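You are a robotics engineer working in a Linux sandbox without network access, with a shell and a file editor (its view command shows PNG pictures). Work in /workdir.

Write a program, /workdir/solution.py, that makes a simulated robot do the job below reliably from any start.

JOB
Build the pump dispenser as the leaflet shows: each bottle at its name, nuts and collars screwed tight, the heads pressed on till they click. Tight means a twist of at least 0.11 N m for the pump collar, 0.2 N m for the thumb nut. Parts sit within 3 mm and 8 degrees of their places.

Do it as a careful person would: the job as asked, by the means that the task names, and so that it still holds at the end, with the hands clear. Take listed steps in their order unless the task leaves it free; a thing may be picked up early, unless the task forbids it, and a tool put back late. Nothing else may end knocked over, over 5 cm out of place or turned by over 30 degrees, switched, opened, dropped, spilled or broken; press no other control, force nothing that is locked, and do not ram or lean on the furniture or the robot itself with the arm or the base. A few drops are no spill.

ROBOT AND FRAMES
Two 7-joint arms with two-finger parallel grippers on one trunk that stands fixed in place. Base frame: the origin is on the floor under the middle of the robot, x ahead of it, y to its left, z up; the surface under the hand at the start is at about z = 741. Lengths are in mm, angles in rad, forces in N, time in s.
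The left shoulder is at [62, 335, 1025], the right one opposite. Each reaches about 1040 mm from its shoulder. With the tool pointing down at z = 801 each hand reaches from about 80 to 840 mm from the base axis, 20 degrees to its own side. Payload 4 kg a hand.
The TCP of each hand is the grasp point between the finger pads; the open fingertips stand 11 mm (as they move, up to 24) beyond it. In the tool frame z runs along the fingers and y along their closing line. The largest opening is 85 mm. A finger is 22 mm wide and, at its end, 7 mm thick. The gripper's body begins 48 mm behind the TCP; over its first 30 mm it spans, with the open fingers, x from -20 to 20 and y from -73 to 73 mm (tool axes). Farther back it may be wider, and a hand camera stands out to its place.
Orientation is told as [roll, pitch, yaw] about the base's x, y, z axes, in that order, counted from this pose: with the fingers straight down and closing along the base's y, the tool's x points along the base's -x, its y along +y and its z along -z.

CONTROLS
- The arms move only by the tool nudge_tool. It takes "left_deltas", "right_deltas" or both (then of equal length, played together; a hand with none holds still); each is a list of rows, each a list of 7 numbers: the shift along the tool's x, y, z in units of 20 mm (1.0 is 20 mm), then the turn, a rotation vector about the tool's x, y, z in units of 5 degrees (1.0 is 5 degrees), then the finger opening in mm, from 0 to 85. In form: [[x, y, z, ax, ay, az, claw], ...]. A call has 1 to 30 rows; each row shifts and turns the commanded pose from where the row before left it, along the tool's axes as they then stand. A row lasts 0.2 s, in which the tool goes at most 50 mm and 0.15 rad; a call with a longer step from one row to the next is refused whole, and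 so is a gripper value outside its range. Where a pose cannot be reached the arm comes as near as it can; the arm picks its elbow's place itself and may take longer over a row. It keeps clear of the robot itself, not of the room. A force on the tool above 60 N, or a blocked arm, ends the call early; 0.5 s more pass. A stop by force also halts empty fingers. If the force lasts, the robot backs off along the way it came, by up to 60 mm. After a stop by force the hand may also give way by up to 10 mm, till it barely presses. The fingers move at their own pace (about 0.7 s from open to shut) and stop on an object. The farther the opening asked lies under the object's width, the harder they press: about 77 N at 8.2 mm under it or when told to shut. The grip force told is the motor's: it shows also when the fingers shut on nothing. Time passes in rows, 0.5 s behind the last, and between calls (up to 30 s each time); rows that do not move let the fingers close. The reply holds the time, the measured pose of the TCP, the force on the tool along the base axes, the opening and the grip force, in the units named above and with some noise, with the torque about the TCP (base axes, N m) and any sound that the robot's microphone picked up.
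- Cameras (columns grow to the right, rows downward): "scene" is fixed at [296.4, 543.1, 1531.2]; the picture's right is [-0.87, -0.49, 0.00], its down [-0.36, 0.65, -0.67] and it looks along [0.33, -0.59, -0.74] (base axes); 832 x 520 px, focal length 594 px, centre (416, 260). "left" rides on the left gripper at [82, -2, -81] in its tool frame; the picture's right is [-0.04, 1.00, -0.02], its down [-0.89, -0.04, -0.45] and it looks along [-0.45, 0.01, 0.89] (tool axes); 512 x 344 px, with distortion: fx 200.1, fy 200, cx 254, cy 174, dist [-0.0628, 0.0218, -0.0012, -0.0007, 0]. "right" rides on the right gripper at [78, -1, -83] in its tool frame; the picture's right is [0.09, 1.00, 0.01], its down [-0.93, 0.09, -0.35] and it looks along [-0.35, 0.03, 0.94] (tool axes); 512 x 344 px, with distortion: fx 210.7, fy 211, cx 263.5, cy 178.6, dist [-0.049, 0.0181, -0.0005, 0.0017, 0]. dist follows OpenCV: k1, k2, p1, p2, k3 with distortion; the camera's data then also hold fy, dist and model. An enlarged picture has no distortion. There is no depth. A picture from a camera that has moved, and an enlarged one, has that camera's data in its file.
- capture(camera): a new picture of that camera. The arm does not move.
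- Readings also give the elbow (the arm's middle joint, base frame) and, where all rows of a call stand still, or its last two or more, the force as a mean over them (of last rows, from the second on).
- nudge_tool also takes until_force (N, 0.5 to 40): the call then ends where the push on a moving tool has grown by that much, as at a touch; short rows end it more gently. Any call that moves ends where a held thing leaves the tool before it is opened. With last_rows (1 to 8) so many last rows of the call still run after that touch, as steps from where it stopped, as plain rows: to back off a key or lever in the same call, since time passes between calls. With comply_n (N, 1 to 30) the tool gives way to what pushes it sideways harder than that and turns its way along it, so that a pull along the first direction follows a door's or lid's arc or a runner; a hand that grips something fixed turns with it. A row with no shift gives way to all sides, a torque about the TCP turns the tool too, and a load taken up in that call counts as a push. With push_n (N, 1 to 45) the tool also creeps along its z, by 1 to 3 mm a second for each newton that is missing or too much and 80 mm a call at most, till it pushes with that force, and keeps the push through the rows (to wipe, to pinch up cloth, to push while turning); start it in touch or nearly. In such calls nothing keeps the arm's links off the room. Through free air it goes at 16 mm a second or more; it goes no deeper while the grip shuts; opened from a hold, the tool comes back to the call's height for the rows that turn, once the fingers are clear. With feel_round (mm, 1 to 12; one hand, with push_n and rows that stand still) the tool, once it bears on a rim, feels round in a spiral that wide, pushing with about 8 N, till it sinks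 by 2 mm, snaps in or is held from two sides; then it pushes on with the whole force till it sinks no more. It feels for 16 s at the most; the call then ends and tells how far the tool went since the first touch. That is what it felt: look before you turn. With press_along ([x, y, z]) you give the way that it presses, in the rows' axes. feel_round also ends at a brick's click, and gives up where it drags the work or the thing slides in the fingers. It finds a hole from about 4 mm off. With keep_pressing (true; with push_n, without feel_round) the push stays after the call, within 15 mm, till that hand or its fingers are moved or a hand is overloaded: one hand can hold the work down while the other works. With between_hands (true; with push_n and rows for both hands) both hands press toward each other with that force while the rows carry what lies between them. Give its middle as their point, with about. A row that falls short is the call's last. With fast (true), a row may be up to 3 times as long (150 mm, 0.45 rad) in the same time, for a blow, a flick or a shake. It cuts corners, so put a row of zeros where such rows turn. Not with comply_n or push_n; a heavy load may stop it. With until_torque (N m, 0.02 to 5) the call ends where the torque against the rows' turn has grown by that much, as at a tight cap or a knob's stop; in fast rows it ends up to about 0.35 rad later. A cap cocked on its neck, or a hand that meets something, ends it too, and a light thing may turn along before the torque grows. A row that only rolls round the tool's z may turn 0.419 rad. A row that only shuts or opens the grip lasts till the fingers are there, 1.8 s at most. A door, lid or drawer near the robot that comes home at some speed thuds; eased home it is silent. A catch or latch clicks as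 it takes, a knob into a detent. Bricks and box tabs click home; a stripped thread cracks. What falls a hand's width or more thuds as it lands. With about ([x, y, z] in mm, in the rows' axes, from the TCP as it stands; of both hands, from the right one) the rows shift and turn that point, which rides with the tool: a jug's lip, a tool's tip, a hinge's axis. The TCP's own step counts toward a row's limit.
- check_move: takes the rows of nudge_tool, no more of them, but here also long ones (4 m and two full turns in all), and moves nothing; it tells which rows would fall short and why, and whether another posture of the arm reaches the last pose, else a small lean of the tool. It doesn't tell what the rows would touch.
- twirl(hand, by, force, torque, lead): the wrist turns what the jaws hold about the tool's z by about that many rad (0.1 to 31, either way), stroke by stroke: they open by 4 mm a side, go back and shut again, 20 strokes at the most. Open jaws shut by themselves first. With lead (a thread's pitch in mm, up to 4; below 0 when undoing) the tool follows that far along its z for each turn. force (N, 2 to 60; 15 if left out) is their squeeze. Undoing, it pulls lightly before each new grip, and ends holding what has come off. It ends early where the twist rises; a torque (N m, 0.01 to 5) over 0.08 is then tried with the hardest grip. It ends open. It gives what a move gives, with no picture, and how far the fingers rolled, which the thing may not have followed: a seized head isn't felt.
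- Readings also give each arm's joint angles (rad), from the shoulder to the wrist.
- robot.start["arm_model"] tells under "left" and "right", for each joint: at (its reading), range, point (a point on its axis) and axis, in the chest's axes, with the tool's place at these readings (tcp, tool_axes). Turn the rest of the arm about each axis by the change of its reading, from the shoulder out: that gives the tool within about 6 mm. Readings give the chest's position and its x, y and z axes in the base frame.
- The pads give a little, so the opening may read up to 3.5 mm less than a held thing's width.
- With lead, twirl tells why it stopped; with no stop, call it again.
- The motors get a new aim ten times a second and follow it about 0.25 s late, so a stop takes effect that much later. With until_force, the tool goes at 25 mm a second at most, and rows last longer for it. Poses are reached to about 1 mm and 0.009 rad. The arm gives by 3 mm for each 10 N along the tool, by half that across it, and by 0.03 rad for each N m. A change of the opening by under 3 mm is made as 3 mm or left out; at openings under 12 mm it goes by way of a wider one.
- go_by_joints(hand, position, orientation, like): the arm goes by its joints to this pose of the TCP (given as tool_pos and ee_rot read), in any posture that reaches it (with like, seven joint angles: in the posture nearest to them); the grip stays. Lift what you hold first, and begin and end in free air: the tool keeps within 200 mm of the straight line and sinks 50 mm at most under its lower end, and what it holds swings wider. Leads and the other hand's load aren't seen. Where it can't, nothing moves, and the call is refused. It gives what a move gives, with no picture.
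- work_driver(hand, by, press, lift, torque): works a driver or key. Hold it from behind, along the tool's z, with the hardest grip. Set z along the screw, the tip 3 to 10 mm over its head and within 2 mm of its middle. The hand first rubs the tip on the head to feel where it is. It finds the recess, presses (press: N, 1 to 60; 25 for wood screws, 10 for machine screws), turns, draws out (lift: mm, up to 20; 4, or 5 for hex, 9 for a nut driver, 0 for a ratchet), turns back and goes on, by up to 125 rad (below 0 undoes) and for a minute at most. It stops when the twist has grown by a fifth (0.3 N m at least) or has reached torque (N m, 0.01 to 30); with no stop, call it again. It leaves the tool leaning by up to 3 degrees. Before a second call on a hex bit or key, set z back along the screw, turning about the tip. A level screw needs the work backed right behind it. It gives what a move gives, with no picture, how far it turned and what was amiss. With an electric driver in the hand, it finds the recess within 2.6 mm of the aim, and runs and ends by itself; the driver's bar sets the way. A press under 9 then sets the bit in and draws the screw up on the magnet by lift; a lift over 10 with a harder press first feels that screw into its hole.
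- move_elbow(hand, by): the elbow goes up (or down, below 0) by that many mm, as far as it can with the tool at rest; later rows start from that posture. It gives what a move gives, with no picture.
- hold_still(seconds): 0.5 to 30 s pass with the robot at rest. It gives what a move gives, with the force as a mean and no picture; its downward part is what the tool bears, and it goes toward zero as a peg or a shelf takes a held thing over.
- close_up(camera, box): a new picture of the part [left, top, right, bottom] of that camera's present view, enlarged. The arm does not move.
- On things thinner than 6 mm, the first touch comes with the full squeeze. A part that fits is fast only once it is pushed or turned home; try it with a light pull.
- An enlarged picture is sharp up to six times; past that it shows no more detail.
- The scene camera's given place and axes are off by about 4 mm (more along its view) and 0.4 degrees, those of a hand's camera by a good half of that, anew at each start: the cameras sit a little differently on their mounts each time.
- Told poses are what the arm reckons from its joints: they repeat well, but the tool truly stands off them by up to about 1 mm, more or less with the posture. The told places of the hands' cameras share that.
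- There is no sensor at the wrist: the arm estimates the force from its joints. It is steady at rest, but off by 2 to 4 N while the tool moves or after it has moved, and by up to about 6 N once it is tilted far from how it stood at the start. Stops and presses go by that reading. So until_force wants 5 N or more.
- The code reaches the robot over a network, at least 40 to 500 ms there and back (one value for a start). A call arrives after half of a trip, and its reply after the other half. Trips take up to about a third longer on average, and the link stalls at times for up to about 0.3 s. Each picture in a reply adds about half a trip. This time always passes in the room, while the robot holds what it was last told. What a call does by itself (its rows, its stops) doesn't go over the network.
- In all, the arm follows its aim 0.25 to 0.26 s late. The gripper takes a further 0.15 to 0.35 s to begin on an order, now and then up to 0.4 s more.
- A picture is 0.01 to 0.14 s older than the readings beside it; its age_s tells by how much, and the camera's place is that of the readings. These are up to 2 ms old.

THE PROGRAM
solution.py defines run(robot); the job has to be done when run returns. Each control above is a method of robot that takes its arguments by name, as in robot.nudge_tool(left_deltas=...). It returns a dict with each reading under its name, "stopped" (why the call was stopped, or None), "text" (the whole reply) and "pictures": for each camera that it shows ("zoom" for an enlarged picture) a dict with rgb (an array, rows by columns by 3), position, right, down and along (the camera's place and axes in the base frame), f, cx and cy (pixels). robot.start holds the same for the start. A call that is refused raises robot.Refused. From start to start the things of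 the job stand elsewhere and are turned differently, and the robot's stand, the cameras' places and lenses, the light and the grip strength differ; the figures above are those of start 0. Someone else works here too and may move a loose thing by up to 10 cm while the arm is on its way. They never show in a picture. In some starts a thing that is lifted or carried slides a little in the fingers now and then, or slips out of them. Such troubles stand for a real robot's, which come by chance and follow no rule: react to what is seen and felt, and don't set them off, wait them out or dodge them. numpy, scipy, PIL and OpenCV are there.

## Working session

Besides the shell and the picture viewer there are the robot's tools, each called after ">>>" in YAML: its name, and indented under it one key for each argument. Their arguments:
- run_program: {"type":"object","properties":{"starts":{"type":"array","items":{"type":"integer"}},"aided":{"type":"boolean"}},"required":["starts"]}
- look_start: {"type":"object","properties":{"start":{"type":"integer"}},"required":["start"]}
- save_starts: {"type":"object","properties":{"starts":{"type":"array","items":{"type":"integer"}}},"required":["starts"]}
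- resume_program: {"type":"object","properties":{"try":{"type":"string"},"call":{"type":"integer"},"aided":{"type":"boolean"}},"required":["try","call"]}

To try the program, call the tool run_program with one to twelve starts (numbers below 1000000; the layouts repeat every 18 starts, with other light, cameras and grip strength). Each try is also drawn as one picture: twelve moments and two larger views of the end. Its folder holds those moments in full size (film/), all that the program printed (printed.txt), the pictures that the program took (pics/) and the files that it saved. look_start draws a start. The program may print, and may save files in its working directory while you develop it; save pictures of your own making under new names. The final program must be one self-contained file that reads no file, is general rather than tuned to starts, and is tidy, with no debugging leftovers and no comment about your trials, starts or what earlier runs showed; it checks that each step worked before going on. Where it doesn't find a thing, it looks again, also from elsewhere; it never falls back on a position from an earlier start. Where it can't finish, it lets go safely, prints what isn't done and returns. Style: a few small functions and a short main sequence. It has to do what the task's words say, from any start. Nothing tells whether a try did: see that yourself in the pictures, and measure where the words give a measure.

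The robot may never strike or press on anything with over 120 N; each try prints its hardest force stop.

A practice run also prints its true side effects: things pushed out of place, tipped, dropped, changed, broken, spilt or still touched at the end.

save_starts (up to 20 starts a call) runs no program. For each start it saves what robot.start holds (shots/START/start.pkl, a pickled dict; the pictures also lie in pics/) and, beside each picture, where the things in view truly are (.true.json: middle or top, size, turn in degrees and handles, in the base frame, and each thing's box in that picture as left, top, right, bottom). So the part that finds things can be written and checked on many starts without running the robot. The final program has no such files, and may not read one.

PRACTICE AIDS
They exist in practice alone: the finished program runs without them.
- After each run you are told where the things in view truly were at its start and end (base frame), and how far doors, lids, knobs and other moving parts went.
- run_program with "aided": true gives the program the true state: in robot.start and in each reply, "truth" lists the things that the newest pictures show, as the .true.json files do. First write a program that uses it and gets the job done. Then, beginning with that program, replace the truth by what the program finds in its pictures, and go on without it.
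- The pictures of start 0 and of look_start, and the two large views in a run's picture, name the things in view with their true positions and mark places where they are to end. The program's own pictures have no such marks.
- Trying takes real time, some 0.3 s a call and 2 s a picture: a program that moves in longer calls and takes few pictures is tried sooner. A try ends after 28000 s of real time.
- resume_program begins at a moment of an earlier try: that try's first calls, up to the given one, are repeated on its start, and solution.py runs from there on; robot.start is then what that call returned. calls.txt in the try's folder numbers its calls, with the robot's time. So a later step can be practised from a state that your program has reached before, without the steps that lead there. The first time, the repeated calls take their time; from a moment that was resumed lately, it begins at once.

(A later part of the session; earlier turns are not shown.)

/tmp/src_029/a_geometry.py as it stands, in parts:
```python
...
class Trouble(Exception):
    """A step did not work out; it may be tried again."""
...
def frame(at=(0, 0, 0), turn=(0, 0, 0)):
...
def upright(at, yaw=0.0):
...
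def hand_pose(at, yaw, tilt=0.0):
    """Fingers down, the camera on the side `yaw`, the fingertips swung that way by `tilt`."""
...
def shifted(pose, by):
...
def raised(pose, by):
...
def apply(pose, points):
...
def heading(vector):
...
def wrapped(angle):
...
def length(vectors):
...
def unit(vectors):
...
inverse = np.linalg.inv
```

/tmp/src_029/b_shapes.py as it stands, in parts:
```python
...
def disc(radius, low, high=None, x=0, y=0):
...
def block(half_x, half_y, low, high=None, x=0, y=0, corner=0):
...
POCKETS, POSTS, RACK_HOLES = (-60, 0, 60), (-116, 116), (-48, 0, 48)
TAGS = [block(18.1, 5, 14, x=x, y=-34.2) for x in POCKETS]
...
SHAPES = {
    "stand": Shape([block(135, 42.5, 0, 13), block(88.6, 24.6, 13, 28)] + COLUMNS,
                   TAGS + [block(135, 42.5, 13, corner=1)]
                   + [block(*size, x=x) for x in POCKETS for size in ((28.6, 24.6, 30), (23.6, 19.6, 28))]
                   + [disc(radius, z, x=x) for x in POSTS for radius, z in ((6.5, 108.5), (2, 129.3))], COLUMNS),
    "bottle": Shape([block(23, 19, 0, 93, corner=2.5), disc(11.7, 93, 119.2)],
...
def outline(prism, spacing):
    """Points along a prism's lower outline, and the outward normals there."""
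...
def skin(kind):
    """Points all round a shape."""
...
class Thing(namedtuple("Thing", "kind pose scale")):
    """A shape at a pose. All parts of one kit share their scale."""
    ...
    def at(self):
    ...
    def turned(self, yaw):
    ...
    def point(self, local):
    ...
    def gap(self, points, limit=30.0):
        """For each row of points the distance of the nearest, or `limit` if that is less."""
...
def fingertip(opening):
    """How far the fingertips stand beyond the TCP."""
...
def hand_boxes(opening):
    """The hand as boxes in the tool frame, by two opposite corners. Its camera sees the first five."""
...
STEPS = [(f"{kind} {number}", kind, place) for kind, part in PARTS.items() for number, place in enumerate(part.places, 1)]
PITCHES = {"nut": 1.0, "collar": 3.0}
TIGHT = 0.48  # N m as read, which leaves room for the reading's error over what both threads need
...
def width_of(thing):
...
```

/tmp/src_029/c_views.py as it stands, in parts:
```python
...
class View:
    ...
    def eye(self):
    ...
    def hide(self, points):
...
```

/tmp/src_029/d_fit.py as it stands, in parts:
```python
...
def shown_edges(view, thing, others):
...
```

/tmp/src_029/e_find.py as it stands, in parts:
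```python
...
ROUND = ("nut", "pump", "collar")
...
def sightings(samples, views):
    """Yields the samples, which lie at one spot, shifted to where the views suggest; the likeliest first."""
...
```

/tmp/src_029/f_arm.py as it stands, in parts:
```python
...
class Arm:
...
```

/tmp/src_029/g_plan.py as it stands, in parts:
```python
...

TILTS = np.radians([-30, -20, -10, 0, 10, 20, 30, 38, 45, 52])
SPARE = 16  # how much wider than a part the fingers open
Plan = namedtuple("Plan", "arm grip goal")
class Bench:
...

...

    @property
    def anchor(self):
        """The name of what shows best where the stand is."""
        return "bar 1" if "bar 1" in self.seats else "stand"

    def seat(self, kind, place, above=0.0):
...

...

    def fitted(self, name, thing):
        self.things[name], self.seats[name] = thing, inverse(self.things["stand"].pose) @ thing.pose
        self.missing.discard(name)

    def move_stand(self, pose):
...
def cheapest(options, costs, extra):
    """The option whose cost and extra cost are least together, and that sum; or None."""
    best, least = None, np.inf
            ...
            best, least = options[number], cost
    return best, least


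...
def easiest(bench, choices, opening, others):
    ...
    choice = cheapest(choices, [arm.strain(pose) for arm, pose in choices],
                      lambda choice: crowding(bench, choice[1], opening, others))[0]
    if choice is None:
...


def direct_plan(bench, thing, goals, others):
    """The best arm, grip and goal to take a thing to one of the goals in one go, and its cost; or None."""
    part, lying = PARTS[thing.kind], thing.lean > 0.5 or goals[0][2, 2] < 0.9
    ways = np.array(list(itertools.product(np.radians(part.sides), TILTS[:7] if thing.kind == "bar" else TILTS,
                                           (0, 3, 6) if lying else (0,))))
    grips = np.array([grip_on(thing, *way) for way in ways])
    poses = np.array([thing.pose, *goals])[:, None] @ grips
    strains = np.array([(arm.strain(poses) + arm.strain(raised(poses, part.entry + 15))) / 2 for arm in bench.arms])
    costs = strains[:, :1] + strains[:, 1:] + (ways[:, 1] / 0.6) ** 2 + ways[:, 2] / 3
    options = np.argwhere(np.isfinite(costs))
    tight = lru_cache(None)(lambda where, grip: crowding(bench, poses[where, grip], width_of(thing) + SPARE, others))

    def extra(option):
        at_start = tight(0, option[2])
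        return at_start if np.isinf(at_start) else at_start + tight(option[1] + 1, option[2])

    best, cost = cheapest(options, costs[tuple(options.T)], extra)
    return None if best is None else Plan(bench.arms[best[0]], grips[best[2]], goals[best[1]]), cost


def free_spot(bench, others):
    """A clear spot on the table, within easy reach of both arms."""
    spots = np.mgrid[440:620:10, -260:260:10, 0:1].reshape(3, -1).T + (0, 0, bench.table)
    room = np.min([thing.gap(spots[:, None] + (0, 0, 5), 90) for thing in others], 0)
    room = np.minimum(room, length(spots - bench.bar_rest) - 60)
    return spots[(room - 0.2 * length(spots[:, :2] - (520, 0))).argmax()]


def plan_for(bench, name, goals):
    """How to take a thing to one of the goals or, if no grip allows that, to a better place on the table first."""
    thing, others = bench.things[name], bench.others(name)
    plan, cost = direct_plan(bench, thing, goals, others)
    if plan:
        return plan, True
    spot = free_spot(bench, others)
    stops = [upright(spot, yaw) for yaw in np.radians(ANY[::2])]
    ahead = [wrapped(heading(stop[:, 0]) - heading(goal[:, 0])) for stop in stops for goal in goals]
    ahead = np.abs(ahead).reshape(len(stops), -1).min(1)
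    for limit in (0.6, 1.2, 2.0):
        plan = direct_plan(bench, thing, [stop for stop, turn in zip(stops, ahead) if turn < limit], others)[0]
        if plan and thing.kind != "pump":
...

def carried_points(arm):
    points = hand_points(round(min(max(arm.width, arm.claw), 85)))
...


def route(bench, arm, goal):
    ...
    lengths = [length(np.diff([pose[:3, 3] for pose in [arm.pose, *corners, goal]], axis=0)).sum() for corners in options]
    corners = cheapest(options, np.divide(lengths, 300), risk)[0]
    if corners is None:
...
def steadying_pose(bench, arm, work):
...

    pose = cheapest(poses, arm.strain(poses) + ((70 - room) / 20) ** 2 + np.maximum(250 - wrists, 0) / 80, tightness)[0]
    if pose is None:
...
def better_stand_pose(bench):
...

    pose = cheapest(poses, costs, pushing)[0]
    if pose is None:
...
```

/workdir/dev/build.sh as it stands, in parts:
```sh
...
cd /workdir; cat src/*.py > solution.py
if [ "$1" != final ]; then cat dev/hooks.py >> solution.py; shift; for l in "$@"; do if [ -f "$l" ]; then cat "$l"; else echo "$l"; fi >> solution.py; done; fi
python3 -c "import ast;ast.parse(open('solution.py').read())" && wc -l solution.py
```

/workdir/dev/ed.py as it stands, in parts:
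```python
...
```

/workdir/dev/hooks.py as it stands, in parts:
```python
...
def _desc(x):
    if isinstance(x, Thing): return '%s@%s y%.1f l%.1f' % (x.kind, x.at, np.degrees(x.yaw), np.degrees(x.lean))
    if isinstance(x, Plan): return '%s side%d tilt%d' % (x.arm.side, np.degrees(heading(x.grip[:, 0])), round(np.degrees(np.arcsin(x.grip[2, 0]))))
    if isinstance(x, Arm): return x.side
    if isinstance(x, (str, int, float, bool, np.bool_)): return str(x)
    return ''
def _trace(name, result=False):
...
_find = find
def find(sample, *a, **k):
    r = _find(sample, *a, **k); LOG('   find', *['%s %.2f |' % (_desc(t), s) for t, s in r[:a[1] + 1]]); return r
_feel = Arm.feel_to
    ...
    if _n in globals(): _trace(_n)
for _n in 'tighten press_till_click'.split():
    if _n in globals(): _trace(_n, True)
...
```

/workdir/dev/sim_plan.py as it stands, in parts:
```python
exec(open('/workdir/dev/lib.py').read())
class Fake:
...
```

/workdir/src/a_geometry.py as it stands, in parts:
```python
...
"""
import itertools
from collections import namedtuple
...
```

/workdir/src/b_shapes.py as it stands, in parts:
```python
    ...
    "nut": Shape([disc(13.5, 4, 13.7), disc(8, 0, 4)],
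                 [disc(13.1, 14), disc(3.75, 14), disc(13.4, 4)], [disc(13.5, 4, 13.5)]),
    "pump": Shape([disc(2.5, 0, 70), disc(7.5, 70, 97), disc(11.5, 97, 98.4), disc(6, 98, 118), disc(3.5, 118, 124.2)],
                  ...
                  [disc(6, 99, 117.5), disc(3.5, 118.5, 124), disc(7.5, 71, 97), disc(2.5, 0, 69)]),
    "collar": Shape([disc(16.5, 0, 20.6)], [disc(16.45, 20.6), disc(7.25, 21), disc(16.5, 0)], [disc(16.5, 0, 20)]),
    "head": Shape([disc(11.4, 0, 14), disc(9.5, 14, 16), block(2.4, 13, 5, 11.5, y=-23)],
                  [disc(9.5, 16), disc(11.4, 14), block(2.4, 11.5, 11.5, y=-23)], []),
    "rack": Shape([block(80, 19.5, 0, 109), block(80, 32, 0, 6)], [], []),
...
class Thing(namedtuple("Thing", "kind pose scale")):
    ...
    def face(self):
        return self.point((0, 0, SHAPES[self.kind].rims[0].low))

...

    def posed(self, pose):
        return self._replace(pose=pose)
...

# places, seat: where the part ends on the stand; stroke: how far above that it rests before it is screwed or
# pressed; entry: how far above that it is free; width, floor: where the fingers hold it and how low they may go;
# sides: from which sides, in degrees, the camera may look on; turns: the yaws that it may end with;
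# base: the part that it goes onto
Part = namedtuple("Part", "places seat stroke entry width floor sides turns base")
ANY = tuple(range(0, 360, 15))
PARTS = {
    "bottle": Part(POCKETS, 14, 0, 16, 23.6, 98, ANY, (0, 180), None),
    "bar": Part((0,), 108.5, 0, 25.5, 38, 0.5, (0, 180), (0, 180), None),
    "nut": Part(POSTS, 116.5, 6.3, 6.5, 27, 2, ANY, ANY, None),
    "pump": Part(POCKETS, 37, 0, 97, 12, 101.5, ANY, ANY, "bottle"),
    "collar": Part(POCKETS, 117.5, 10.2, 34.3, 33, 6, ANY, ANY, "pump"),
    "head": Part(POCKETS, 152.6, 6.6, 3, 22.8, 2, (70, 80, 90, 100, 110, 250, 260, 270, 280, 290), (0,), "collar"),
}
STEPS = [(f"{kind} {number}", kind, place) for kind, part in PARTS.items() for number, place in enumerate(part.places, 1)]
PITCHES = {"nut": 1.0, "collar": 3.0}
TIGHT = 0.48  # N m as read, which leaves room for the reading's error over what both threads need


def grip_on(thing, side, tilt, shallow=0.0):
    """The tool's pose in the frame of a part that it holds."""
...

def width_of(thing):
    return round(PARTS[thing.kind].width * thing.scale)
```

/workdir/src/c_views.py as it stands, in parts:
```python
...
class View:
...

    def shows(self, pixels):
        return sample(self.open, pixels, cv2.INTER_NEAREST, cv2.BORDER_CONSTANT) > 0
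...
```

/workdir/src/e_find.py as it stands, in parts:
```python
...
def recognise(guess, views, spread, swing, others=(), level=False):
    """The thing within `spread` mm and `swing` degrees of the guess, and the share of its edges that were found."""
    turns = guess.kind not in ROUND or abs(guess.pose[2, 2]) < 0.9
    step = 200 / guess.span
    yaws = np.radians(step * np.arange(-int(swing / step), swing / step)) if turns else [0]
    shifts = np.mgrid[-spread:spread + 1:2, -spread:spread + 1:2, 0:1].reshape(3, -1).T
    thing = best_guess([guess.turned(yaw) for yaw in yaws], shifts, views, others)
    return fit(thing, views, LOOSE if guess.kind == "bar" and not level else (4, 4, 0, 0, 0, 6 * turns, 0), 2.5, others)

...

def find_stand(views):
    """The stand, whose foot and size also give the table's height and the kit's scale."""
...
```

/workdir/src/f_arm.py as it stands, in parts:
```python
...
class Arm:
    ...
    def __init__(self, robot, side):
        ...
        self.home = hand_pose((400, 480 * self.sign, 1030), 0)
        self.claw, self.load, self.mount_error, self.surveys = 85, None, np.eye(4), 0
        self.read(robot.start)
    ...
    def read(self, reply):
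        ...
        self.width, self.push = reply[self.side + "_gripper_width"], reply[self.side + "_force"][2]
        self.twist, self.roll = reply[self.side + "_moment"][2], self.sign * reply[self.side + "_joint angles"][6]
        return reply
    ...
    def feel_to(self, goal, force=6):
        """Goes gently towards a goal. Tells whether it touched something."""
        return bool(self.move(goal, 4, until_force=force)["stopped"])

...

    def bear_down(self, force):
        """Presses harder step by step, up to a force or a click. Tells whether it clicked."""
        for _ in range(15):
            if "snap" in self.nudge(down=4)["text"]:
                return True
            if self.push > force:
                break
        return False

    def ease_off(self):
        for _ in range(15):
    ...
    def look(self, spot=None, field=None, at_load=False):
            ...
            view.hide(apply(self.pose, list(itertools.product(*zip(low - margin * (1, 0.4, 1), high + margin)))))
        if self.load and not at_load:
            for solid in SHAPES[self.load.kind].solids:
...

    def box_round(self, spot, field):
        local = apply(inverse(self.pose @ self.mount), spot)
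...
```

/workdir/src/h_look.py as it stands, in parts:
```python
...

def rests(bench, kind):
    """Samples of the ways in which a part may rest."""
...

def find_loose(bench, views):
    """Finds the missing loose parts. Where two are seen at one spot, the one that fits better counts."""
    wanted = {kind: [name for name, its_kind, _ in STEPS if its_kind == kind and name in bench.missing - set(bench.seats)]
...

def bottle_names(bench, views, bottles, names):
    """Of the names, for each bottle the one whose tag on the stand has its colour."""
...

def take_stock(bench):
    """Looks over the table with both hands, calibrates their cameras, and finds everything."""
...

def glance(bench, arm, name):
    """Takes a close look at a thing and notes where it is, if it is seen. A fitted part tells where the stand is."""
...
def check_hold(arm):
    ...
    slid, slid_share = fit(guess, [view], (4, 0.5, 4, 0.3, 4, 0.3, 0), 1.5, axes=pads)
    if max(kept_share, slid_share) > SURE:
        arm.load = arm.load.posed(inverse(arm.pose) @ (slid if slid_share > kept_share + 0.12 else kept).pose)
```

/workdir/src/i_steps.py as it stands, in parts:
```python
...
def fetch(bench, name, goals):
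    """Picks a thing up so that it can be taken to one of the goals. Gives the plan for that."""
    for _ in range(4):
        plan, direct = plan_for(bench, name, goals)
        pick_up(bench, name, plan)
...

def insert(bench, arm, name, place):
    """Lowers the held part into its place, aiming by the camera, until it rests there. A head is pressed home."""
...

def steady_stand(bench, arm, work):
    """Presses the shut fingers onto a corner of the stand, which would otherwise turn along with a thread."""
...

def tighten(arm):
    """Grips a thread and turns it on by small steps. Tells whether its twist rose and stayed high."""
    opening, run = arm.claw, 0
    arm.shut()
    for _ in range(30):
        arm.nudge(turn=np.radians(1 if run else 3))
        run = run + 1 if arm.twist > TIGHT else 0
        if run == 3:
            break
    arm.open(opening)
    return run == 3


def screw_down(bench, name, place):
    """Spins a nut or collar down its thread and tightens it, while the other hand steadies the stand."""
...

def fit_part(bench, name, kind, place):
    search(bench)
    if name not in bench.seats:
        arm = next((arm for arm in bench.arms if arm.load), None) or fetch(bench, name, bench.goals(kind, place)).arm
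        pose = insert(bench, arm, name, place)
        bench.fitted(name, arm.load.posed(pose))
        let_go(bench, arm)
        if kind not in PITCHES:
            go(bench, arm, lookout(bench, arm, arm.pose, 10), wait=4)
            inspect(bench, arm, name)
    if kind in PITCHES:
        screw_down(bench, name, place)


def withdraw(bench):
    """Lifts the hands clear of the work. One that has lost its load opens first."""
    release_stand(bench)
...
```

View /tmp/a.png

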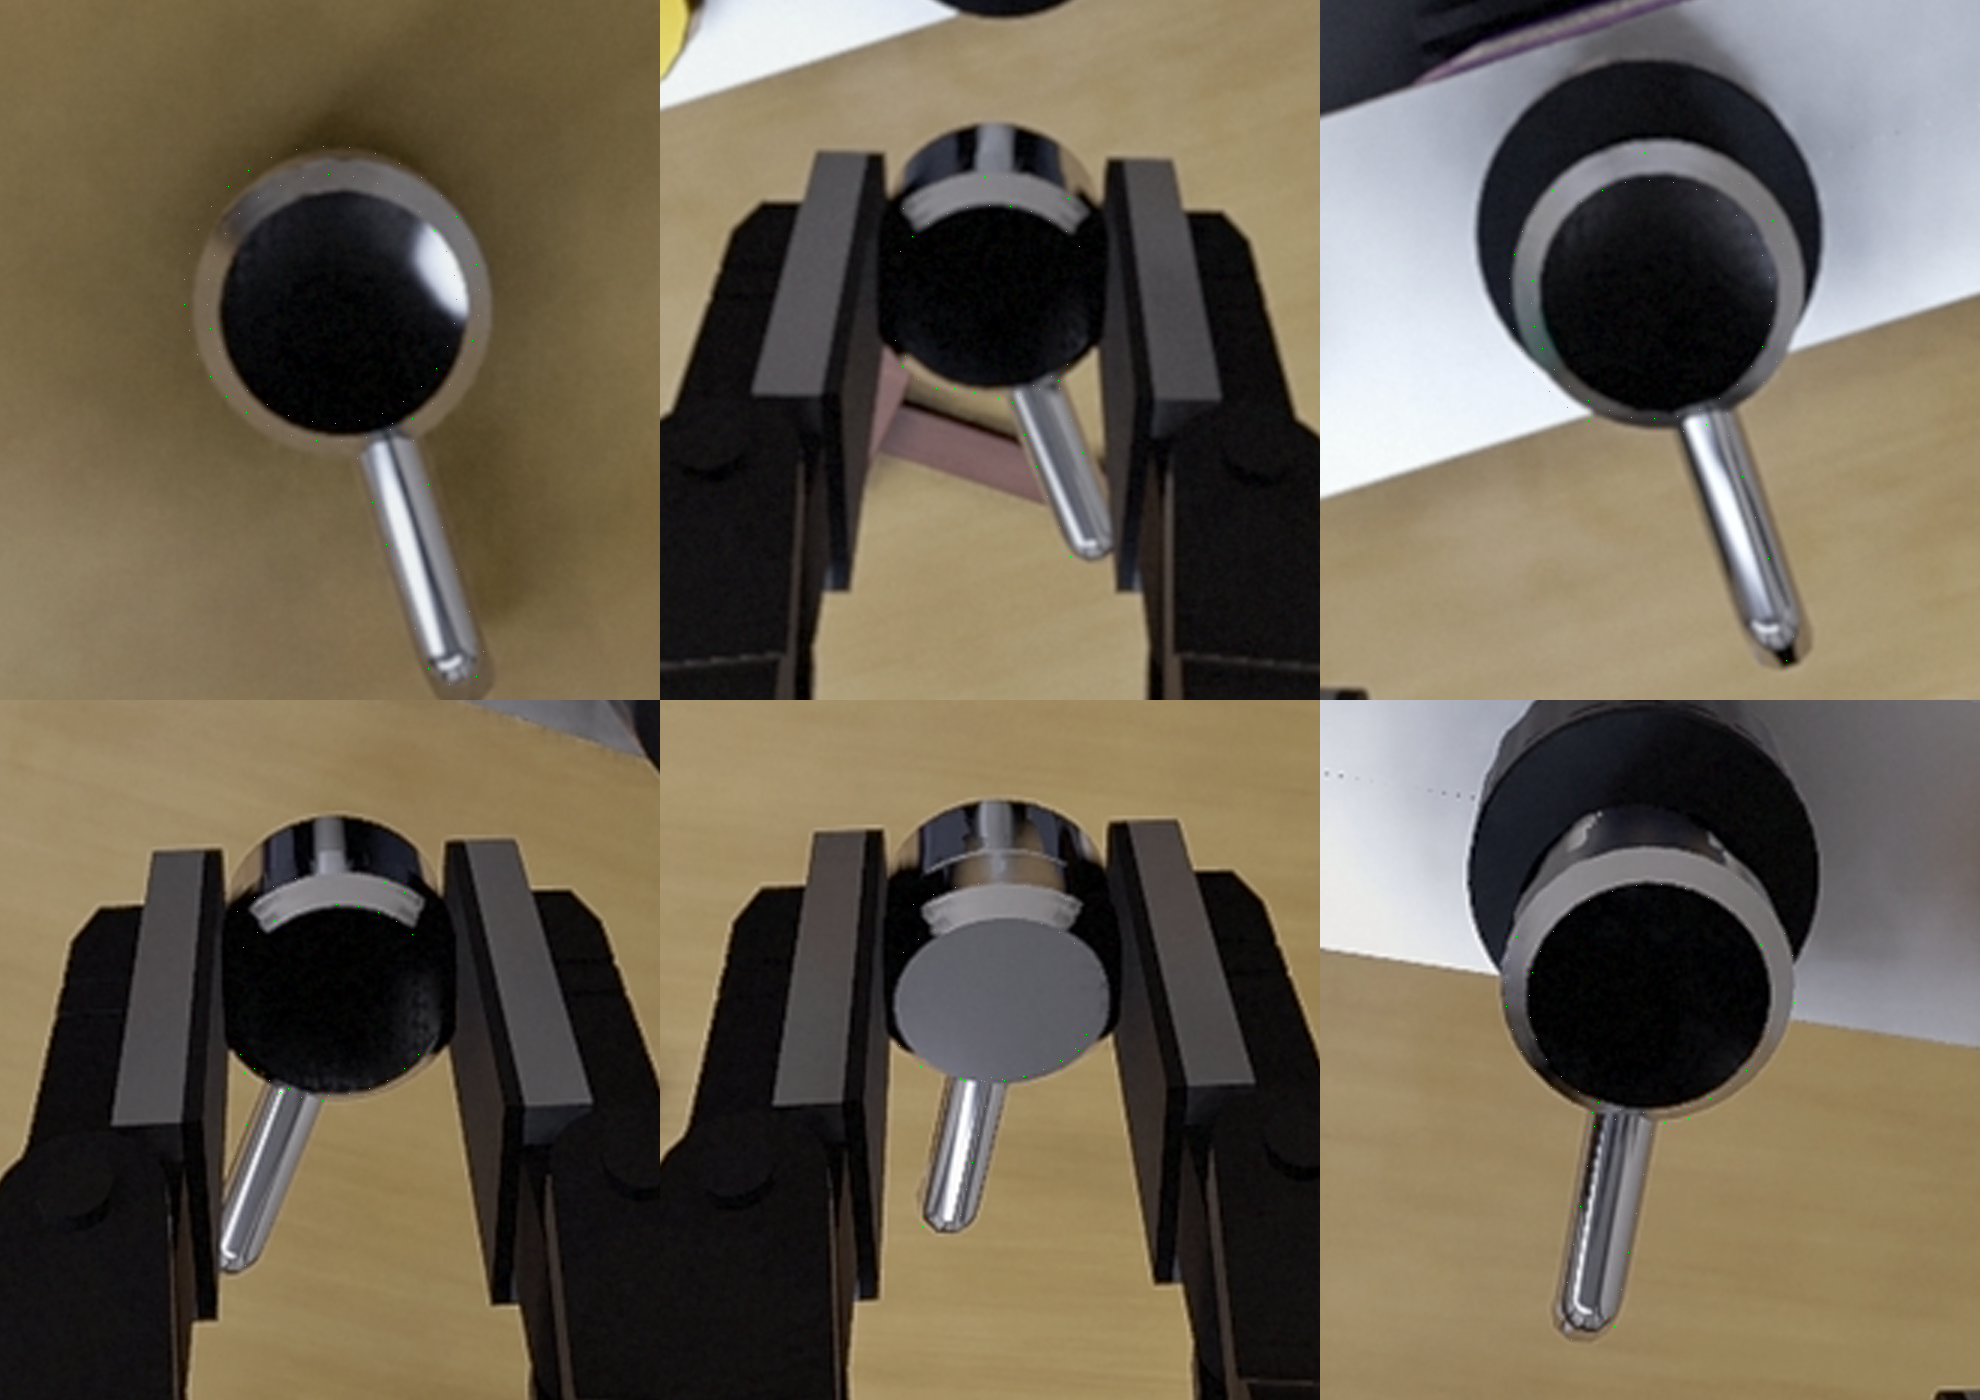

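```bash
cd /workdir && python3 - <<'E'
import json,glob,collections
c=collections.Counter()
for f in glob.glob('/workdir/shots/*/pics/*scene*.true.json'):
    for t in json.load(open(f))['things']:
        if t['tilt']>2: c[(t['name'],t['tilt'])]+=1
print(c)
import sys; sys.path.insert(0,'/workdir/dev')
from ed import *
# ---- shapes
sub('b','''[disc(13.1, 14), disc(3.75, 14), disc(13.4, 4)], [disc(13.5, 4, 13.5)]),''','''[disc(13.1, 14), disc(3.75, 14), disc(13.4, 4), disc(8, 0), disc(3.75, 0)],
                 [disc(13.5, 4, 13.5), disc(8, 0, 4)]),''')
sub('b','''[disc(16.45, 20.6), disc(7.25, 21), disc(16.5, 0)], [disc(16.5, 0, 20)]),''','''[disc(16.45, 20.6), disc(7.25, 21), disc(16.5, 0), disc(13, 0)],
                    [disc(16.5, 0, 20)]),''')
sub('b','''block(2.4, 13, 5, 11.5, y=-23)],
                  [disc(9.5, 16), disc(11.4, 14), block(2.4, 11.5, 11.5, y=-23)], []),''','''block(0.2, 13, 6, 12.5, y=-23)],
                  [disc(9.5, 16), disc(11.4, 14), block(2.4, 11.5, 11, y=-23), disc(11.4, 0), disc(4, 0)],
                  [disc(11.4, 0, 14)]),''')
sub('b','''        return self.point((0, 0, SHAPES[self.kind].rims[0].low))''','''        return self.point((0, 0, SHAPES[self.kind].rims[0].low)) if self.stands else self.middle''')
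sub('b','''    def posed(self, pose):''','''    @property
    def stands(self):
        return self.lean < 0.5

    def posed(self, pose):''')
cut('b','# places, seat:','STEPS = ','''# places, seat: where the part ends on the stand; stroke: how far above that it rests before it is screwed or
# pressed; entry: how far above that it is free; width: where the fingers hold it; floor, ceiling: how far they may
# reach from its top and from its bottom; turns: the yaws, in degrees, that it may end with; base: the part that it
# goes onto; rests: lean and spin, in degrees, of the ways in which it can lie on the table
Part = namedtuple("Part", "places seat stroke entry width floor ceiling turns base rests")
ANY = tuple(range(0, 360, 15))
PARTS = {
    "bottle": Part(POCKETS, 14, 0, 16, 23.6, 98, 132, (0, 180), None, ((0, 0), (90, 0), (90, 90))),
    "bar": Part((0,), 108.5, 0, 25.5, 38, 0.5, 7.5, (0, 180), None, ((0, 0),)),
    "nut": Part(POSTS, 116.5, 6.3, 6.5, 27, 2, 12.5, ANY, None, ((0, 0), (90, 0), (180, 0))),
    "pump": Part(POCKETS, 37, 0, 97, 12, 101.5, 132, ANY, "bottle", ((84.7, 0),)),
    "collar": Part(POCKETS, 117.5, 10.2, 34.3, 33, 6, 18, ANY, "pump", ((0, 0), (90, 0), (180, 0))),
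    "head": Part(POCKETS, 152.6, 6.6, 3, 22.8, 2, 14.5, (0,), "collar", ((0, 0), (90, 15), (90, 165), (180, 0))),
}
''')
cut('b','def grip_on',None,'''def width_of(thing):
    return round(PARTS[thing.kind].width * thing.scale)


def grip_on(thing, side, tilt, shallow=0.0):
    """The tool's pose in the frame of a part that it holds."""
    part, corner = PARTS[thing.kind], 11 * abs(np.sin(tilt))
    height = part.floor * thing.scale + corner if np.cos(tilt) > -0.1 else part.ceiling * thing.scale - corner
    tip = apply(upright((0, 0, 0), side), (6 * np.sin(tilt), 0, height))
    return hand_pose(tip, side, tilt) @ frame((0, 0, -fingertip(width_of(thing)) - shallow))


@lru_cache(maxsize=None)
def all_grips(kind, scale):
    """The grips on a part in which nothing else of it is in the fingers' way, and how shallow they are."""
    thing = Thing(kind, np.eye(4), scale)
    ways = np.array(list(itertools.product(np.radians(ANY), np.radians(np.arange(-180, 180, 7.5)), (0, 2, 4))))
    grips = np.array([grip_on(thing, *way) for way in ways])
    x, y, z = ((thing.point(skin(kind)) - grips[:, None, :3, 3]) @ grips[:, :3, :3]).T
    free = ~((abs(x) < 12.5) & (abs(y) > width_of(thing) / 2 + 0.5) & (z < fingertip(width_of(thing)))).any(0)
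    return grips[free], ways[free, 2]


def at_rest(thing, rest, spot, yaw=0.0):
    """The thing as it lies with a lean and a spin, its middle over a spot and its top towards `yaw`."""
    lean, spin = np.radians(rest)
    thing = thing.posed(upright((0, 0, 0), yaw) @ frame(turn=(0, lean, 0)) @ upright((0, 0, 0), spin))
    return thing.posed(shifted(thing.pose, spot - np.r_[thing.middle[:2], thing.point(skin(thing.kind))[:, 2].min()]))


''')
# ---- views
sub('c','''    def shows(self, pixels):''','''    def without(self, things):
        """A copy of the view in which some things are hidden."""
        view = copy.copy(self)
        view.open = self.open.copy()
        for thing in things:
            for solid in SHAPES[thing.kind].solids:
                foot = outline(solid, 3.0)[0]
                view.hide(thing.point(np.vstack([foot, foot + (0, 0, solid.high - solid.low)])))
        return view

    def shows(self, pixels):''')
sub('a','import itertools','import copy\nimport itertools')
cut('f','''        if self.load and not at_load:''','''    def box_round''','''        return view.without([self.held]) if self.load and not at_load else view

''')
sub('f','''        self.twist, self.roll =''','''        self.clicked = "snap" in reply["text"] or self.clicked
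        self.twist, self.roll =''')
sub('f','''self.claw, self.load, self.mount_error, self.surveys = 85, None, np.eye(4), 0''','''self.claw, self.load, self.clicked, self.mount_error, self.surveys = 85, None, False, np.eye(4), 0''')
cut('f','    def bear_down','    def ease_off','''    def bear_down(self, force):
        """Presses harder step by step, up to a force or a click."""
        for _ in range(10):
            if self.push < force and not self.clicked:
                self.nudge(down=4)

''')
sub('f','''        return bool(self.move(goal, 4, until_force=force)["stopped"])''','''        self.clicked = False
        return bool(self.move(goal, 4, until_force=force)["stopped"])''')
# ---- find
sub('e','''turns = guess.kind not in ROUND or abs(guess.pose[2, 2]) < 0.9
''','''turns = guess.kind not in ROUND or abs(guess.pose[2, 2]) < 0.9
    may_slope = guess.span > 80 and not level
''')
sub('e','''LOOSE if guess.kind == "bar" and not level else''','''LOOSE if may_slope else''')
cut('e','def find(','def find_stand','''def find(sample, views, count, taken, level=False):
    """The `count` likeliest things that lie as the sample does, away from those `taken`: pairs of thing and share."""
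    full = {"head": 360, "bar": 180, "stand": 360}.get(sample.kind, 1) if abs(sample.pose[2, 2]) > 0.9 else 360
    step = 400 / sample.span
    guesses = (guess for guess in sightings([sample.turned(yaw) for yaw in np.radians(np.arange(0, full, step))], views)
               if not any(overlap(guess, thing) for thing in taken) and len(facing(views, guess, taken)) > 1)
    swing = {"head": 180, "bottle": 90}.get(sample.kind, 4) if abs(sample.pose[2, 2]) > 0.9 else step
    return [recognise(guess, facing(views, guess, taken), 2, swing, taken, level)
            for guess in itertools.islice(guesses, count)]


def best_of(pairs):
    return max(pairs, key=lambda pair: pair[1], default=(None, 0.0))


''')
# ---- plan
sub('g','''TILTS = np.radians([-30, -20, -10, 0, 10, 20, 30, 38, 45, 52])
''','')
cut('g','def direct_plan','def carried_points','''def direct_plan(bench, thing, goals, others):
    """The best arm, grip and goal to take a thing to one of the goals in one go, or None."""
    (grips, shallow), opening = all_grips(thing.kind, thing.scale), width_of(thing) + SPARE
    poses = np.array([thing.pose, *goals])[:, None] @ grips
    tilts = np.arccos(np.clip(-poses[..., 2, 2], -1, 1))
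    lowest = np.einsum("...i,bci->...bci", poses[..., 2, :3], hand_boxes(opening)).min(-2).sum(-1).min(-1)
    awkward = np.where((lowest + poses[..., 2, 3] > bench.table) & (tilts < 1.2), (tilts / 0.6) ** 2, np.inf)
    lifted = raised(poses, PARTS[thing.kind].entry + 15)
    strains = np.array([(arm.strain(poses) + arm.strain(lifted) + awkward) / 2 for arm in bench.arms])
    costs = strains[:, :1] + strains[:, 1:] + shallow / 2
    options = np.argwhere(np.isfinite(costs))
    tight = lru_cache(None)(lambda where, grip: crowding(bench, poses[where, grip], opening, others))

    def extra(option):
        at_start = tight(0, option[2])
        return at_start if np.isinf(at_start) else at_start + tight(option[1] + 1, option[2])

    best = cheapest(options, costs[tuple(options.T)], extra)
    return None if best is None else Plan(bench.arms[best[0]], grips[best[2]], goals[best[1]])


def free_spot(bench, others):
    """A clear spot on the table, within easy reach of both arms."""
    spots = np.mgrid[420:620:10, -260:260:10, 0:1].reshape(3, -1).T + (0, 0, bench.table)
    room = np.min([thing.gap(spots[:, None] + (0, 0, 5), 90) for thing in others], 0)
    room = np.minimum(room, length(spots - bench.bar_rest) - 80)
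    return spots[(room - 0.2 * length(spots[:, :2] - (520, 0))).argmax()]


def plan_for(bench, name, goals):
    """How to take a thing to one of the goals or, if no grip allows that, to a better rest on the table first."""
    thing, others = bench.things[name], bench.others(name)
    plan = (thing.stands or thing.kind == "pump") and direct_plan(bench, thing, goals, others)
    if plan:
        return plan, True
    spot = free_spot(bench, others)
    for rest, spread in itertools.product(PARTS[thing.kind].rests, (1, 3)):
        handy = np.pi if rest[0] else heading(goals[0][:, 0])
        stops = [at_rest(thing, rest, spot, handy + 0.5 * step).pose for step in range(-spread, spread + 1)]
        plan = direct_plan(bench, thing, stops, others)
        if plan:
            return plan, False
    raise Trouble(f"no hand can take the {name}")


''')
sub('g','''least together, and that sum; or None."""''','''least together, or None."""''')
sub('g','''    return best, least
''','''    return best
''')
s=open('src/g_plan.py').read()
for a in ['opening, others))[0]','300), risk)[0]','tightness)[0]','costs, pushing)[0]']:
    assert s.count(a)==1,a; s=s.replace(a,a[:-3])
open('src/g_plan.py','w').write(s)
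# ---- look
cut('h','def rests','def bottle_names','''def find_parts(bench, views):
    """Finds the parts as they are laid out. Where two are seen at one spot, the one that fits better counts."""
    seen, chosen = [], []
    for kind, foot in (("bar", 11), ("pump", 12), ("bottle", 0), ("nut", 0), ("collar", 0), ("head", 0)):
        sample = Thing("pump top" if kind == "pump" else kind, upright((0, 0, bench.table + foot * bench.scale)), bench.scale)
        taken = bench.others() + [thing for thing, share in seen if share > 0.48]
        seen += [(thing._replace(kind=kind), share) for thing, share in find(sample, views, 9, taken)]
    for thing, share in sorted(seen, key=lambda pair: -pair[1]):
        wanted = sum(other.kind == thing.kind for other in chosen) < len(PARTS[thing.kind].places)
        if share > LIKELY and wanted and not any(overlap(thing, other) for other in chosen):
            chosen.append(thing)
    for kind in PARTS:
        things = sorted((thing for thing in chosen if thing.kind == kind), key=lambda thing: -thing.at[1])
        numbers = bottle_numbers(bench, views, things) if kind == "bottle" else range(len(things))
        for number, thing in zip(numbers, things):
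            bench.found(f"{kind} {number + 1}", thing)


''')
cut('h','def bottle_names','def take_stock','''def bottle_numbers(bench, views, bottles):
    """For each bottle, the number of the name tag on the stand that has its colour."""
    tags = [colour(views, bench.things["stand"].point(outline(tag._replace(half_x=16.5, half_y=3.5), 2.0)[0]))
            for tag in TAGS]
    tones = [colour(facing(views, bottle), bottle.point(outline(block(18, 15, 93), 2.0)[0])) for bottle in bottles]
    return min(itertools.permutations(range(3), len(bottles)),
               key=lambda order: sum(length(unit(tags[number]) - unit(tone)) for number, tone in zip(order, tones)))


''')
cut('h','''    find_loose(bench, views)
    if bench.missing:''','def glance','''    find_parts(bench, views)
    if any(bench.things[name].kind in ("bottle", "bar", "pump") for name in bench.missing):
        raise Trouble("not to be seen: " + ", ".join(sorted(bench.missing)))
    first, middle, last = (bench.things[f"pump {number}"].at for number in (1, 2, 3))
    bench.things["rack"] = Thing("rack", upright((*middle[:2], bench.table), heading(last - first)), bench.scale)
    bench.bar_rest = bench.things["bar 1"].at


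def find_fitted(bench, views):
    """Finds the stand anew, and sees whether the missing fitted parts are on it."""
    old = bench.things[bench.anchor]
    seen, share = best_of(find(old, views, 3, bench.others("stand", *bench.seats), level=True))
    if share > LIKELY:
        seen = seen.turned(np.pi * (np.cos(seen.yaw - old.yaw) < 0))
        bench.move_stand(seen.pose @ inverse(old.pose) @ bench.things["stand"].pose)
        bench.missing -= {"stand", bench.anchor}
        for name in bench.missing & set(bench.seats):
            thing = bench.things[name]
            if recognise(thing, facing(views, thing), 2, 4, bench.others(), level=True)[1] > LIKELY:
                bench.found(name, thing)
            else:
                del bench.seats[name]


def likeliest(bench, views, name, dismissed=()):
    """Where a missing part seems to be, and the share of its edges: anywhere on the table, where it was, or in place."""
    thing, others = bench.things[name], bench.others()
    place = PARTS[thing.kind].places[int(name[-1]) - 1]
    seen = [recognise(guess, facing(views, guess), 2, 30, others)
            for guess in (thing, thing.posed(bench.goals(thing.kind, place)[0]))
            if not any(overlap(guess, other) for other in dismissed)]
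    views = [view.without(bench.others("leaflet")) for view in views]
    for rest in PARTS[thing.kind].rests:
        seen += find(at_rest(thing, rest, (0, 0, bench.table)), views, 4, [bench.things["leaflet"], *dismissed])
    return best_of(seen)


def track_down(bench, arm, views, name):
    """Takes enlarged pictures, from three sides, of what looks like a missing part, until it is found."""
    dismissed = []
    for _ in range(3):
        suspect, share = likeliest(bench, views, name, dismissed)
        if share < 0.25:
            return
        closer = []
        for view in facing(views, suspect, bench.others(), 3):
            go(bench, arm, view.told @ inverse(arm.mount), wait=5)
            closer.append(arm.look(suspect.face, suspect.span + 70))
        seen, share = likeliest(bench, closer, name, dismissed) if closer else (None, 0.0)
        if share > SURE:
            return bench.found(name, seen)
        dismissed.append(suspect)


def search(bench):
    """Looks over the table again, with the empty hands, for what is not where it was."""
    for arm in sorted(bench.arms, key=lambda arm: -length((arm.pose - arm.home)[:3, 3])):
        if bench.missing and not arm.load:
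            views = survey(bench, arm)
            if bench.missing & {"stand", *bench.seats}:
                find_fitted(bench, views)
            for name in sorted(bench.missing - {"stand", *bench.seats}):
                track_down(bench, arm, views, name)
    if bench.missing:
        raise Trouble("not to be seen: " + ", ".join(sorted(bench.missing)))


''')
sub('g','''    def fitted(self, name, thing):
        self.things[name], self.seats[name] = thing, inverse(self.things["stand"].pose) @ thing.pose
        self.missing.discard(name)
''','''    def found(self, name, thing):
        self.things[name] = thing
        self.missing.discard(name)

    def fitted(self, name, thing):
        self.things[name], self.seats[name] = thing, inverse(self.things["stand"].pose) @ thing.pose
''')
sub('h','''    if max(kept_share, slid_share) > SURE:
        arm.load = arm.load.posed(inverse(arm.pose) @ (slid if slid_share > kept_share + 0.12 else kept).pose)
''','''    points = shown_edges(view, kept, ())[0]
    apart = length(np.cross(slid.point(points) - kept.point(points), unit(kept.point(points) - view.eye)))
    has_slid = slid_share > kept_share + 0.1 and (apart > 1.2).sum() > len(points) / 3
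    if max(kept_share, slid_share) > SURE:
        arm.load = arm.load.posed(inverse(arm.pose) @ (slid if has_slid else kept).pose)
''')
# ---- steps
cut('i','def insert','def steady_stand','''def insert(bench, arm, name, place, feel_round):
    """Lowers the held part into its place, aiming by the camera. A head is pressed home. Tells whether it got there."""
    kind, part = arm.load.kind, PARTS[arm.load.kind]
    pose = easiest(bench, [(arm, goal @ inverse(arm.load.pose)) for goal in bench.goals(kind, place)],
                   width_of(arm.load) + SPARE, bench.others())[1]
    seat, entry = inverse(bench.things["stand"].pose) @ pose @ arm.load.pose, part.entry * bench.scale
    over = shifted(raised(pose, entry + 12), -100 * (kind == "bar") * bench.things["stand"].pose[:3, 1])
    go(bench, arm, over if kind == "bottle" else arm.within_reach(stepped_back(over)), wait=4)
    check_hold(arm)
    inspect(bench, arm, bench.anchor)
    if part.base:
        glance(bench, arm, name.replace(kind, part.base))
    pose = bench.things["stand"].pose @ seat @ inverse(arm.load.pose)
    arm.move(raised(pose, entry + 7), 10, wait=2)
    arm.settle(raised(pose, entry + 7))
    arm.feel_to(raised(pose, -5), 8)
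    if arm.pose[2, 3] > pose[2, 3] + 3.5:
        arm.bear_down(8)
    if arm.pose[2, 3] > pose[2, 3] + (1 if kind == "head" else 3.5) and feel_round:
        arm.feel_round()
    if kind == "head":
        arm.bear_down(40 if feel_round else 22)
    there = arm.clicked if kind == "head" else arm.pose[2, 3] < pose[2, 3] + 3.5
    arm.ease_off()
    if there:
        seat = raised(seat, -part.stroke * bench.scale * (kind == "head"))
        bench.fitted(name, arm.load.posed(bench.things["stand"].pose @ seat))
        let_go(bench, arm)
    else:
        arm.move(raised(pose, entry + 12), 10)
    return there


''')
cut('i','def tighten','def screw_down','''def tighten(arm):
    """Grips a thread and turns it on by small steps. Tells whether its twist rose beyond doubt."""
    opening, excess = arm.claw, 0.0
    arm.shut()
    for _ in range(30):
        if excess < 0.5:
            arm.nudge(turn=np.radians(1.5 if excess else 3))
            excess = max(excess + arm.twist - TIGHT, 0.0)
    arm.open(opening)
    return excess >= 0.5


''')
sub('b','''TIGHT = 0.48  # N m as read, which leaves room for the reading's error over what both threads need''','''TIGHT = 0.35  # N m; more than both threads need, since single readings scatter by 0.1 N m''')
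cut('i','def fit_part','def withdraw','''def fit_part(bench, name, kind, place):
    search(bench)
    if name not in bench.seats:
        put_back(bench)
        plan = fetch(bench, name, bench.goals(kind, place))
        if not any(insert(bench, plan.arm, name, place, feel_round) for feel_round in (False, True, True)):
            bench.failed.append(plan.goal @ plan.grip)
            raise Trouble(f"the {name} does not go into its place")
        if kind not in PITCHES:
            go(bench, plan.arm, lookout(bench, plan.arm, plan.arm.pose, 10), wait=4)
            inspect(bench, plan.arm, name)
    if kind in PITCHES:
        screw_down(bench, name, place)


''')
sub('i','''    for _ in range(4):
        plan, direct''','''    for _ in range(5):
        plan, direct''')
sub('dev/hooks.py','''for t, s in r[:a[1] + 1]]); return r''','''for t, s in sorted(r, key=lambda p: -p[1])[:4 if a[1] > 5 else 2]]); return r''')
sub('dev/hooks.py','''for _n in 'tighten press_till_click'.split():''','''for _n in 'tighten likeliest'.split():''')
sub('dev/hooks.py','''    if isinstance(x, Arm): return x.side
''','''    if isinstance(x, Arm): return x.side
    if type(x) is tuple and len(x) == 2: return '%s %.2f' % (_desc(x[0]), x[1])
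''')
sub('dev/hooks.py','''return '%s side%d tilt%d' % (x.arm.side, np.degrees(heading(x.grip[:, 0])), round(np.degrees(np.arcsin(x.grip[2, 0]))))''','''return '%s side%d tilt%d' % (x.arm.side, round(np.degrees(wrapped(heading(x.grip[:, 1]) + np.pi / 2))), round(np.degrees(np.arctan2(x.grip[2, 0], -x.grip[2, 2]))))''')
sub('dev/hooks.py',"""x.at, np.degrees(x.yaw), np.degrees(x.lean))""","""x.at if x.stands else x.middle, np.degrees(x.yaw if abs(x.pose[2, 2]) > .9 else heading(x.pose[:, 2])), np.degrees(x.lean))""")
E
sed -i 's/THREADS/PITCHES/' dev/sim_plan.py
cat > dev/sim_fall.py <<'E'
__name__='x'; exec(open('/workdir/dev/sim_plan.py').read())
rng=np.random.default_rng(int(sys.argv[1]))
for kind in sys.argv[3:]:
  for rest in PARTS[kind].rests:
    if not rest[0]: continue
    for k in range(int(sys.argv[2])):
        n=rng.integers(18); b=bench_for(n); b.move_stand(better_stand_pose(b)); name=kind+' 2'; t0=time.time()
        for nm,kd,x in STEPS:
            if nm==name: break
            b.fitted(nm,Thing(kd,b.seat(kd,x),b.scale))
        while True:
            t=at_rest(Thing(kind,np.eye(4),b.scale),rest,(rng.uniform(480,780),rng.uniform(-330,330),b.table),rng.uniform(-3.14,3.14))
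            if min(o.gap(t.point(skin(kind))) for o in b.others(name))>1: break
        b.things[name]=t; print(kind,rest,t.middle[:2].round(),'%d'%np.degrees(heading(t.pose[:,2])),'gap %d'%b.things['stand'].gap(t.middle[None],200),end=': ')
        for _ in range(5):
            try: plan,direct=plan_for(b,name,b.goals(kind,x))
            except Trouble: print('FAIL',end=' '); break
            w=lambda p:round(np.degrees(np.arccos(-p[2,2])*np.sign(p[2,0])))
            g=b.things[name].posed(plan.goal)
            print('%s %d>%d l%d |'%(plan.arm.side[0],w(b.things[name].pose@plan.grip),w(plan.goal@plan.grip),np.degrees(g.lean)),end=' '); b.things[name]=g
            if direct: break
        print('t%.0f'%(time.time()-t0),flush=True)
E
(python3 dev/sim_fall.py 0 6 bottle pump nut > /tmp/f1.txt 2>&1 &) ; python3 dev/sim_fall.py 1 5 collar head; sleep 20; cat /tmp/f1.txt
```

```text
Counter({('locking bar', 6): 9, ('locking bar', 4): 3})
collar (90, 0) [ 765. -235.] 161 gap 102: r -33>60 l0 | r 8>8 l0 | t0
collar (90, 0) [574. -51.] 117 gap 47: r 52>-38 l0 | r 8>8 l0 | t0
collar (90, 0) [ 645. -312.] 91 gap 135: r 0>0 l89 | l 52>-38 l0 | r 8>8 l0 | t1
collar (90, 0) [571. -31.] -131 gap 40: l 52>-38 l0 | r 0>0 l0 | t0
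collar (90, 0) [ 541. -157.] 90 gap 77: r -37>53 l0 | r 0>0 l0 | t0
collar (180, 0) [564. -10.] 172 gap 43: r 52>-38 l89 | r -37>53 l0 | r 0>0 l0 | t1
collar (180, 0) [528. 310.] 5 gap 199: l -38>53 l89 | l -37>53 l0 | l 8>8 l0 | t0
collar (180, 0) [515.  82.] 99 gap 95: l -38>53 l89 | r -37>53 l0 | l 0>0 l0 | t1
collar (180, 0) [736.  61.] -86 gap 41: l 23>23 l180 | l -38>53 l89 | r -37>53 l0 | r 0>0 l0 | t2
collar (180, 0) [ 706. -232.] 115 gap 131: r -23>-23 l180 | l 52>-38 l89 | l -37>53 l0 | l 8>8 l0 | t1
head (90, 15) [ 716. -204.] 108 gap 35: r -15>-15 l89 | r -30>60 l0 | r 8>8 l0 | t1
head (90, 15) [ 537. -276.] 127 gap 200: r 52>-38 l0 | l 8>8 l0 | t0
head (90, 15) [743. -19.] -81 gap 39: r -30>60 l0 | l 7>8 l0 | t0
head (90, 15) [482.  96.] 79 gap 145: l -30>60 l0 | l 8>8 l0 | t0
head (90, 15) [ 565. -188.] 50 gap 74: r 8>8 l89 | r -30>60 l0 | r 0>0 l0 | t1
head (90, 165) [722. 306.] -125 gap 200: l 52>-38 l0 | l 8>8 l0 | t0
head (90, 165) [748. -51.] 32 gap 33: FAIL t1
head (90, 165) [487. 114.] 150 gap 157: r -38>53 l0 | r 8>8 l0 | t0
head (90, 165) [746. 106.] -91 gap 55: l 15>15 l89 | l -38>53 l0 | l 0>0 l0 | t1
head (90, 165) [499. 215.] -120 gap 200: r 52>-38 l0 | r 8>8 l0 | t0
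head (180, 0) [575. 126.] -115 gap 73: l 52>-38 l89 | r -38>53 l0 | r 0>0 l0 | t1
head (180, 0) [ 606. -260.] 47 gap 44: r -38>52 l89 | r -37>53 l0 | r 0>0 l0 | t0
head (180, 0) [583.  29.] -109 gap 51: r -8>-8 l180 | r 60>-30 l89 | l -30>60 l0 | l 8>8 l0 | t2
head (180, 0) [ 779. -169.] -87 gap 68: r 8>8 l180 | l 60>-30 l89 | r -37>53 l0 | r 0>0 l0 | t1
head (180, 0) [557. 174.] 71 gap 135: l 52>-38 l89 | r -38>53 l0 | r 0>0 l0 | t1
bottle (90, 0) [724. 272.] 38 gap 200: l -37>68 l0 | r 0>0 l0 | t0
bottle (90, 0) [ 607. -311.] -135 gap 200: r 33>-60 l0 | l 8>8 l0 | t0
bottle (90, 0) [779. 317.] 66 gap 200: l -37>68 l0 | r 8>8 l0 | t0
bottle (90, 0) [760. -94.] 25 gap 82: l 30>30 l89 | l 40>-53 l0 | l 8>8 l0 | t0
bottle (90, 0) [ 747. -180.] 44 gap 37: l -49>68 l0 | r 8>8 l0 | t0
bottle (90, 0) [540. 292.] -48 gap 200: l 37>-68 l0 | r 0>0 l0 | t1
bottle (90, 90) [774. 302.] -126 gap 123: l 0>0 l89 | l -37>53 l0 | l 8>8 l0 | t1
bottle (90, 90) [772. 257.] 115 gap 199: l 37>-53 l0 | r 8>8 l0 | t0
bottle (90, 90) [560.  26.] -20 gap 65: r -15>-15 l89 | l 52>-38 l0 | r 8>8 l0 | t1
bottle (90, 90) [553. 256.] -98 gap 182: r 30>-60 l0 | l 8>8 l0 | t0
bottle (90, 90) [602. 271.] -164 gap 200: l -37>53 l0 | r 0>0 l0 | t0
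bottle (90, 90) [483. -89.] -151 gap 125: l -37>53 l0 | r 0>0 l0 | t0
pump (84.7, 0) [562. 134.] 159 gap 68: r 17>-68 l0 | t0
pump (84.7, 0) [518. 241.] -158 gap 145: r 17>-68 l0 | t0
pump (84.7, 0) [ 713. -126.] -82 gap 21: r 17>-68 l0 | t0
pump (84.7, 0) [739. 252.] 3 gap 181: l 13>13 l84 | l 17>-68 l0 | t0
pump (84.7, 0) [768. 281.] 89 gap 101: l 22>-68 l0 | t0
pump (84.7, 0) [599. 271.] 22 gap 200: l -17>68 l0 | t0
nut (90, 0) [538.  17.] 8 gap 81: r 8>8 l89 | l -37>53 l0 | r 0>0 l0 | t2
nut (90, 0) [507. 318.] 25 gap 200: l -38>53 l0 | r 0>0 l0 | t2
nut (90, 0) [712. 316.] 32 gap 200: l -8>-8 l89 | r -37>53 l0 | r 0>0 l0 | t2
nut (90, 0) [ 576. -206.] 62 gap 60: r 0>0 l89 | l -37>53 l0 | r 0>0 l0 | t2
nut (90, 0) [502.  -0.] 87 gap 137: r -30>60 l0 | r 0>0 l0 | t2
nut (90, 0) [533. -74.] -157 gap 94: r -37>53 l0 | r 0>0 l0 | t1
nut (180, 0) [506. -69.] 134 gap 94: r 52>-37 l89 | l -37>53 l0 | r 0>0 l0 | t2
nut (180, 0) [622. 272.] 95 gap 109: l 52>-38 l89 | l -37>53 l0 | r 0>0 l0 | t2
nut (180, 0) [ 518. -281.] -154 gap 88: l 60>-33 l89 | r -37>53 l0 | r 0>0 l0 | t2
nut (180, 0) [741.  88.] -1 gap 87: l 8>8 l180 | l 60>-33 l89 | r -37>53 l0 | r 0>0 l0 | t3
nut (180, 0) [508.  52.] -108 gap 120: l 52>-38 l89 | l -30>60 l0 | r 0>0 l0 | t2
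nut (180, 0) [722.  -7.] 175 gap 32: FAIL t5
```

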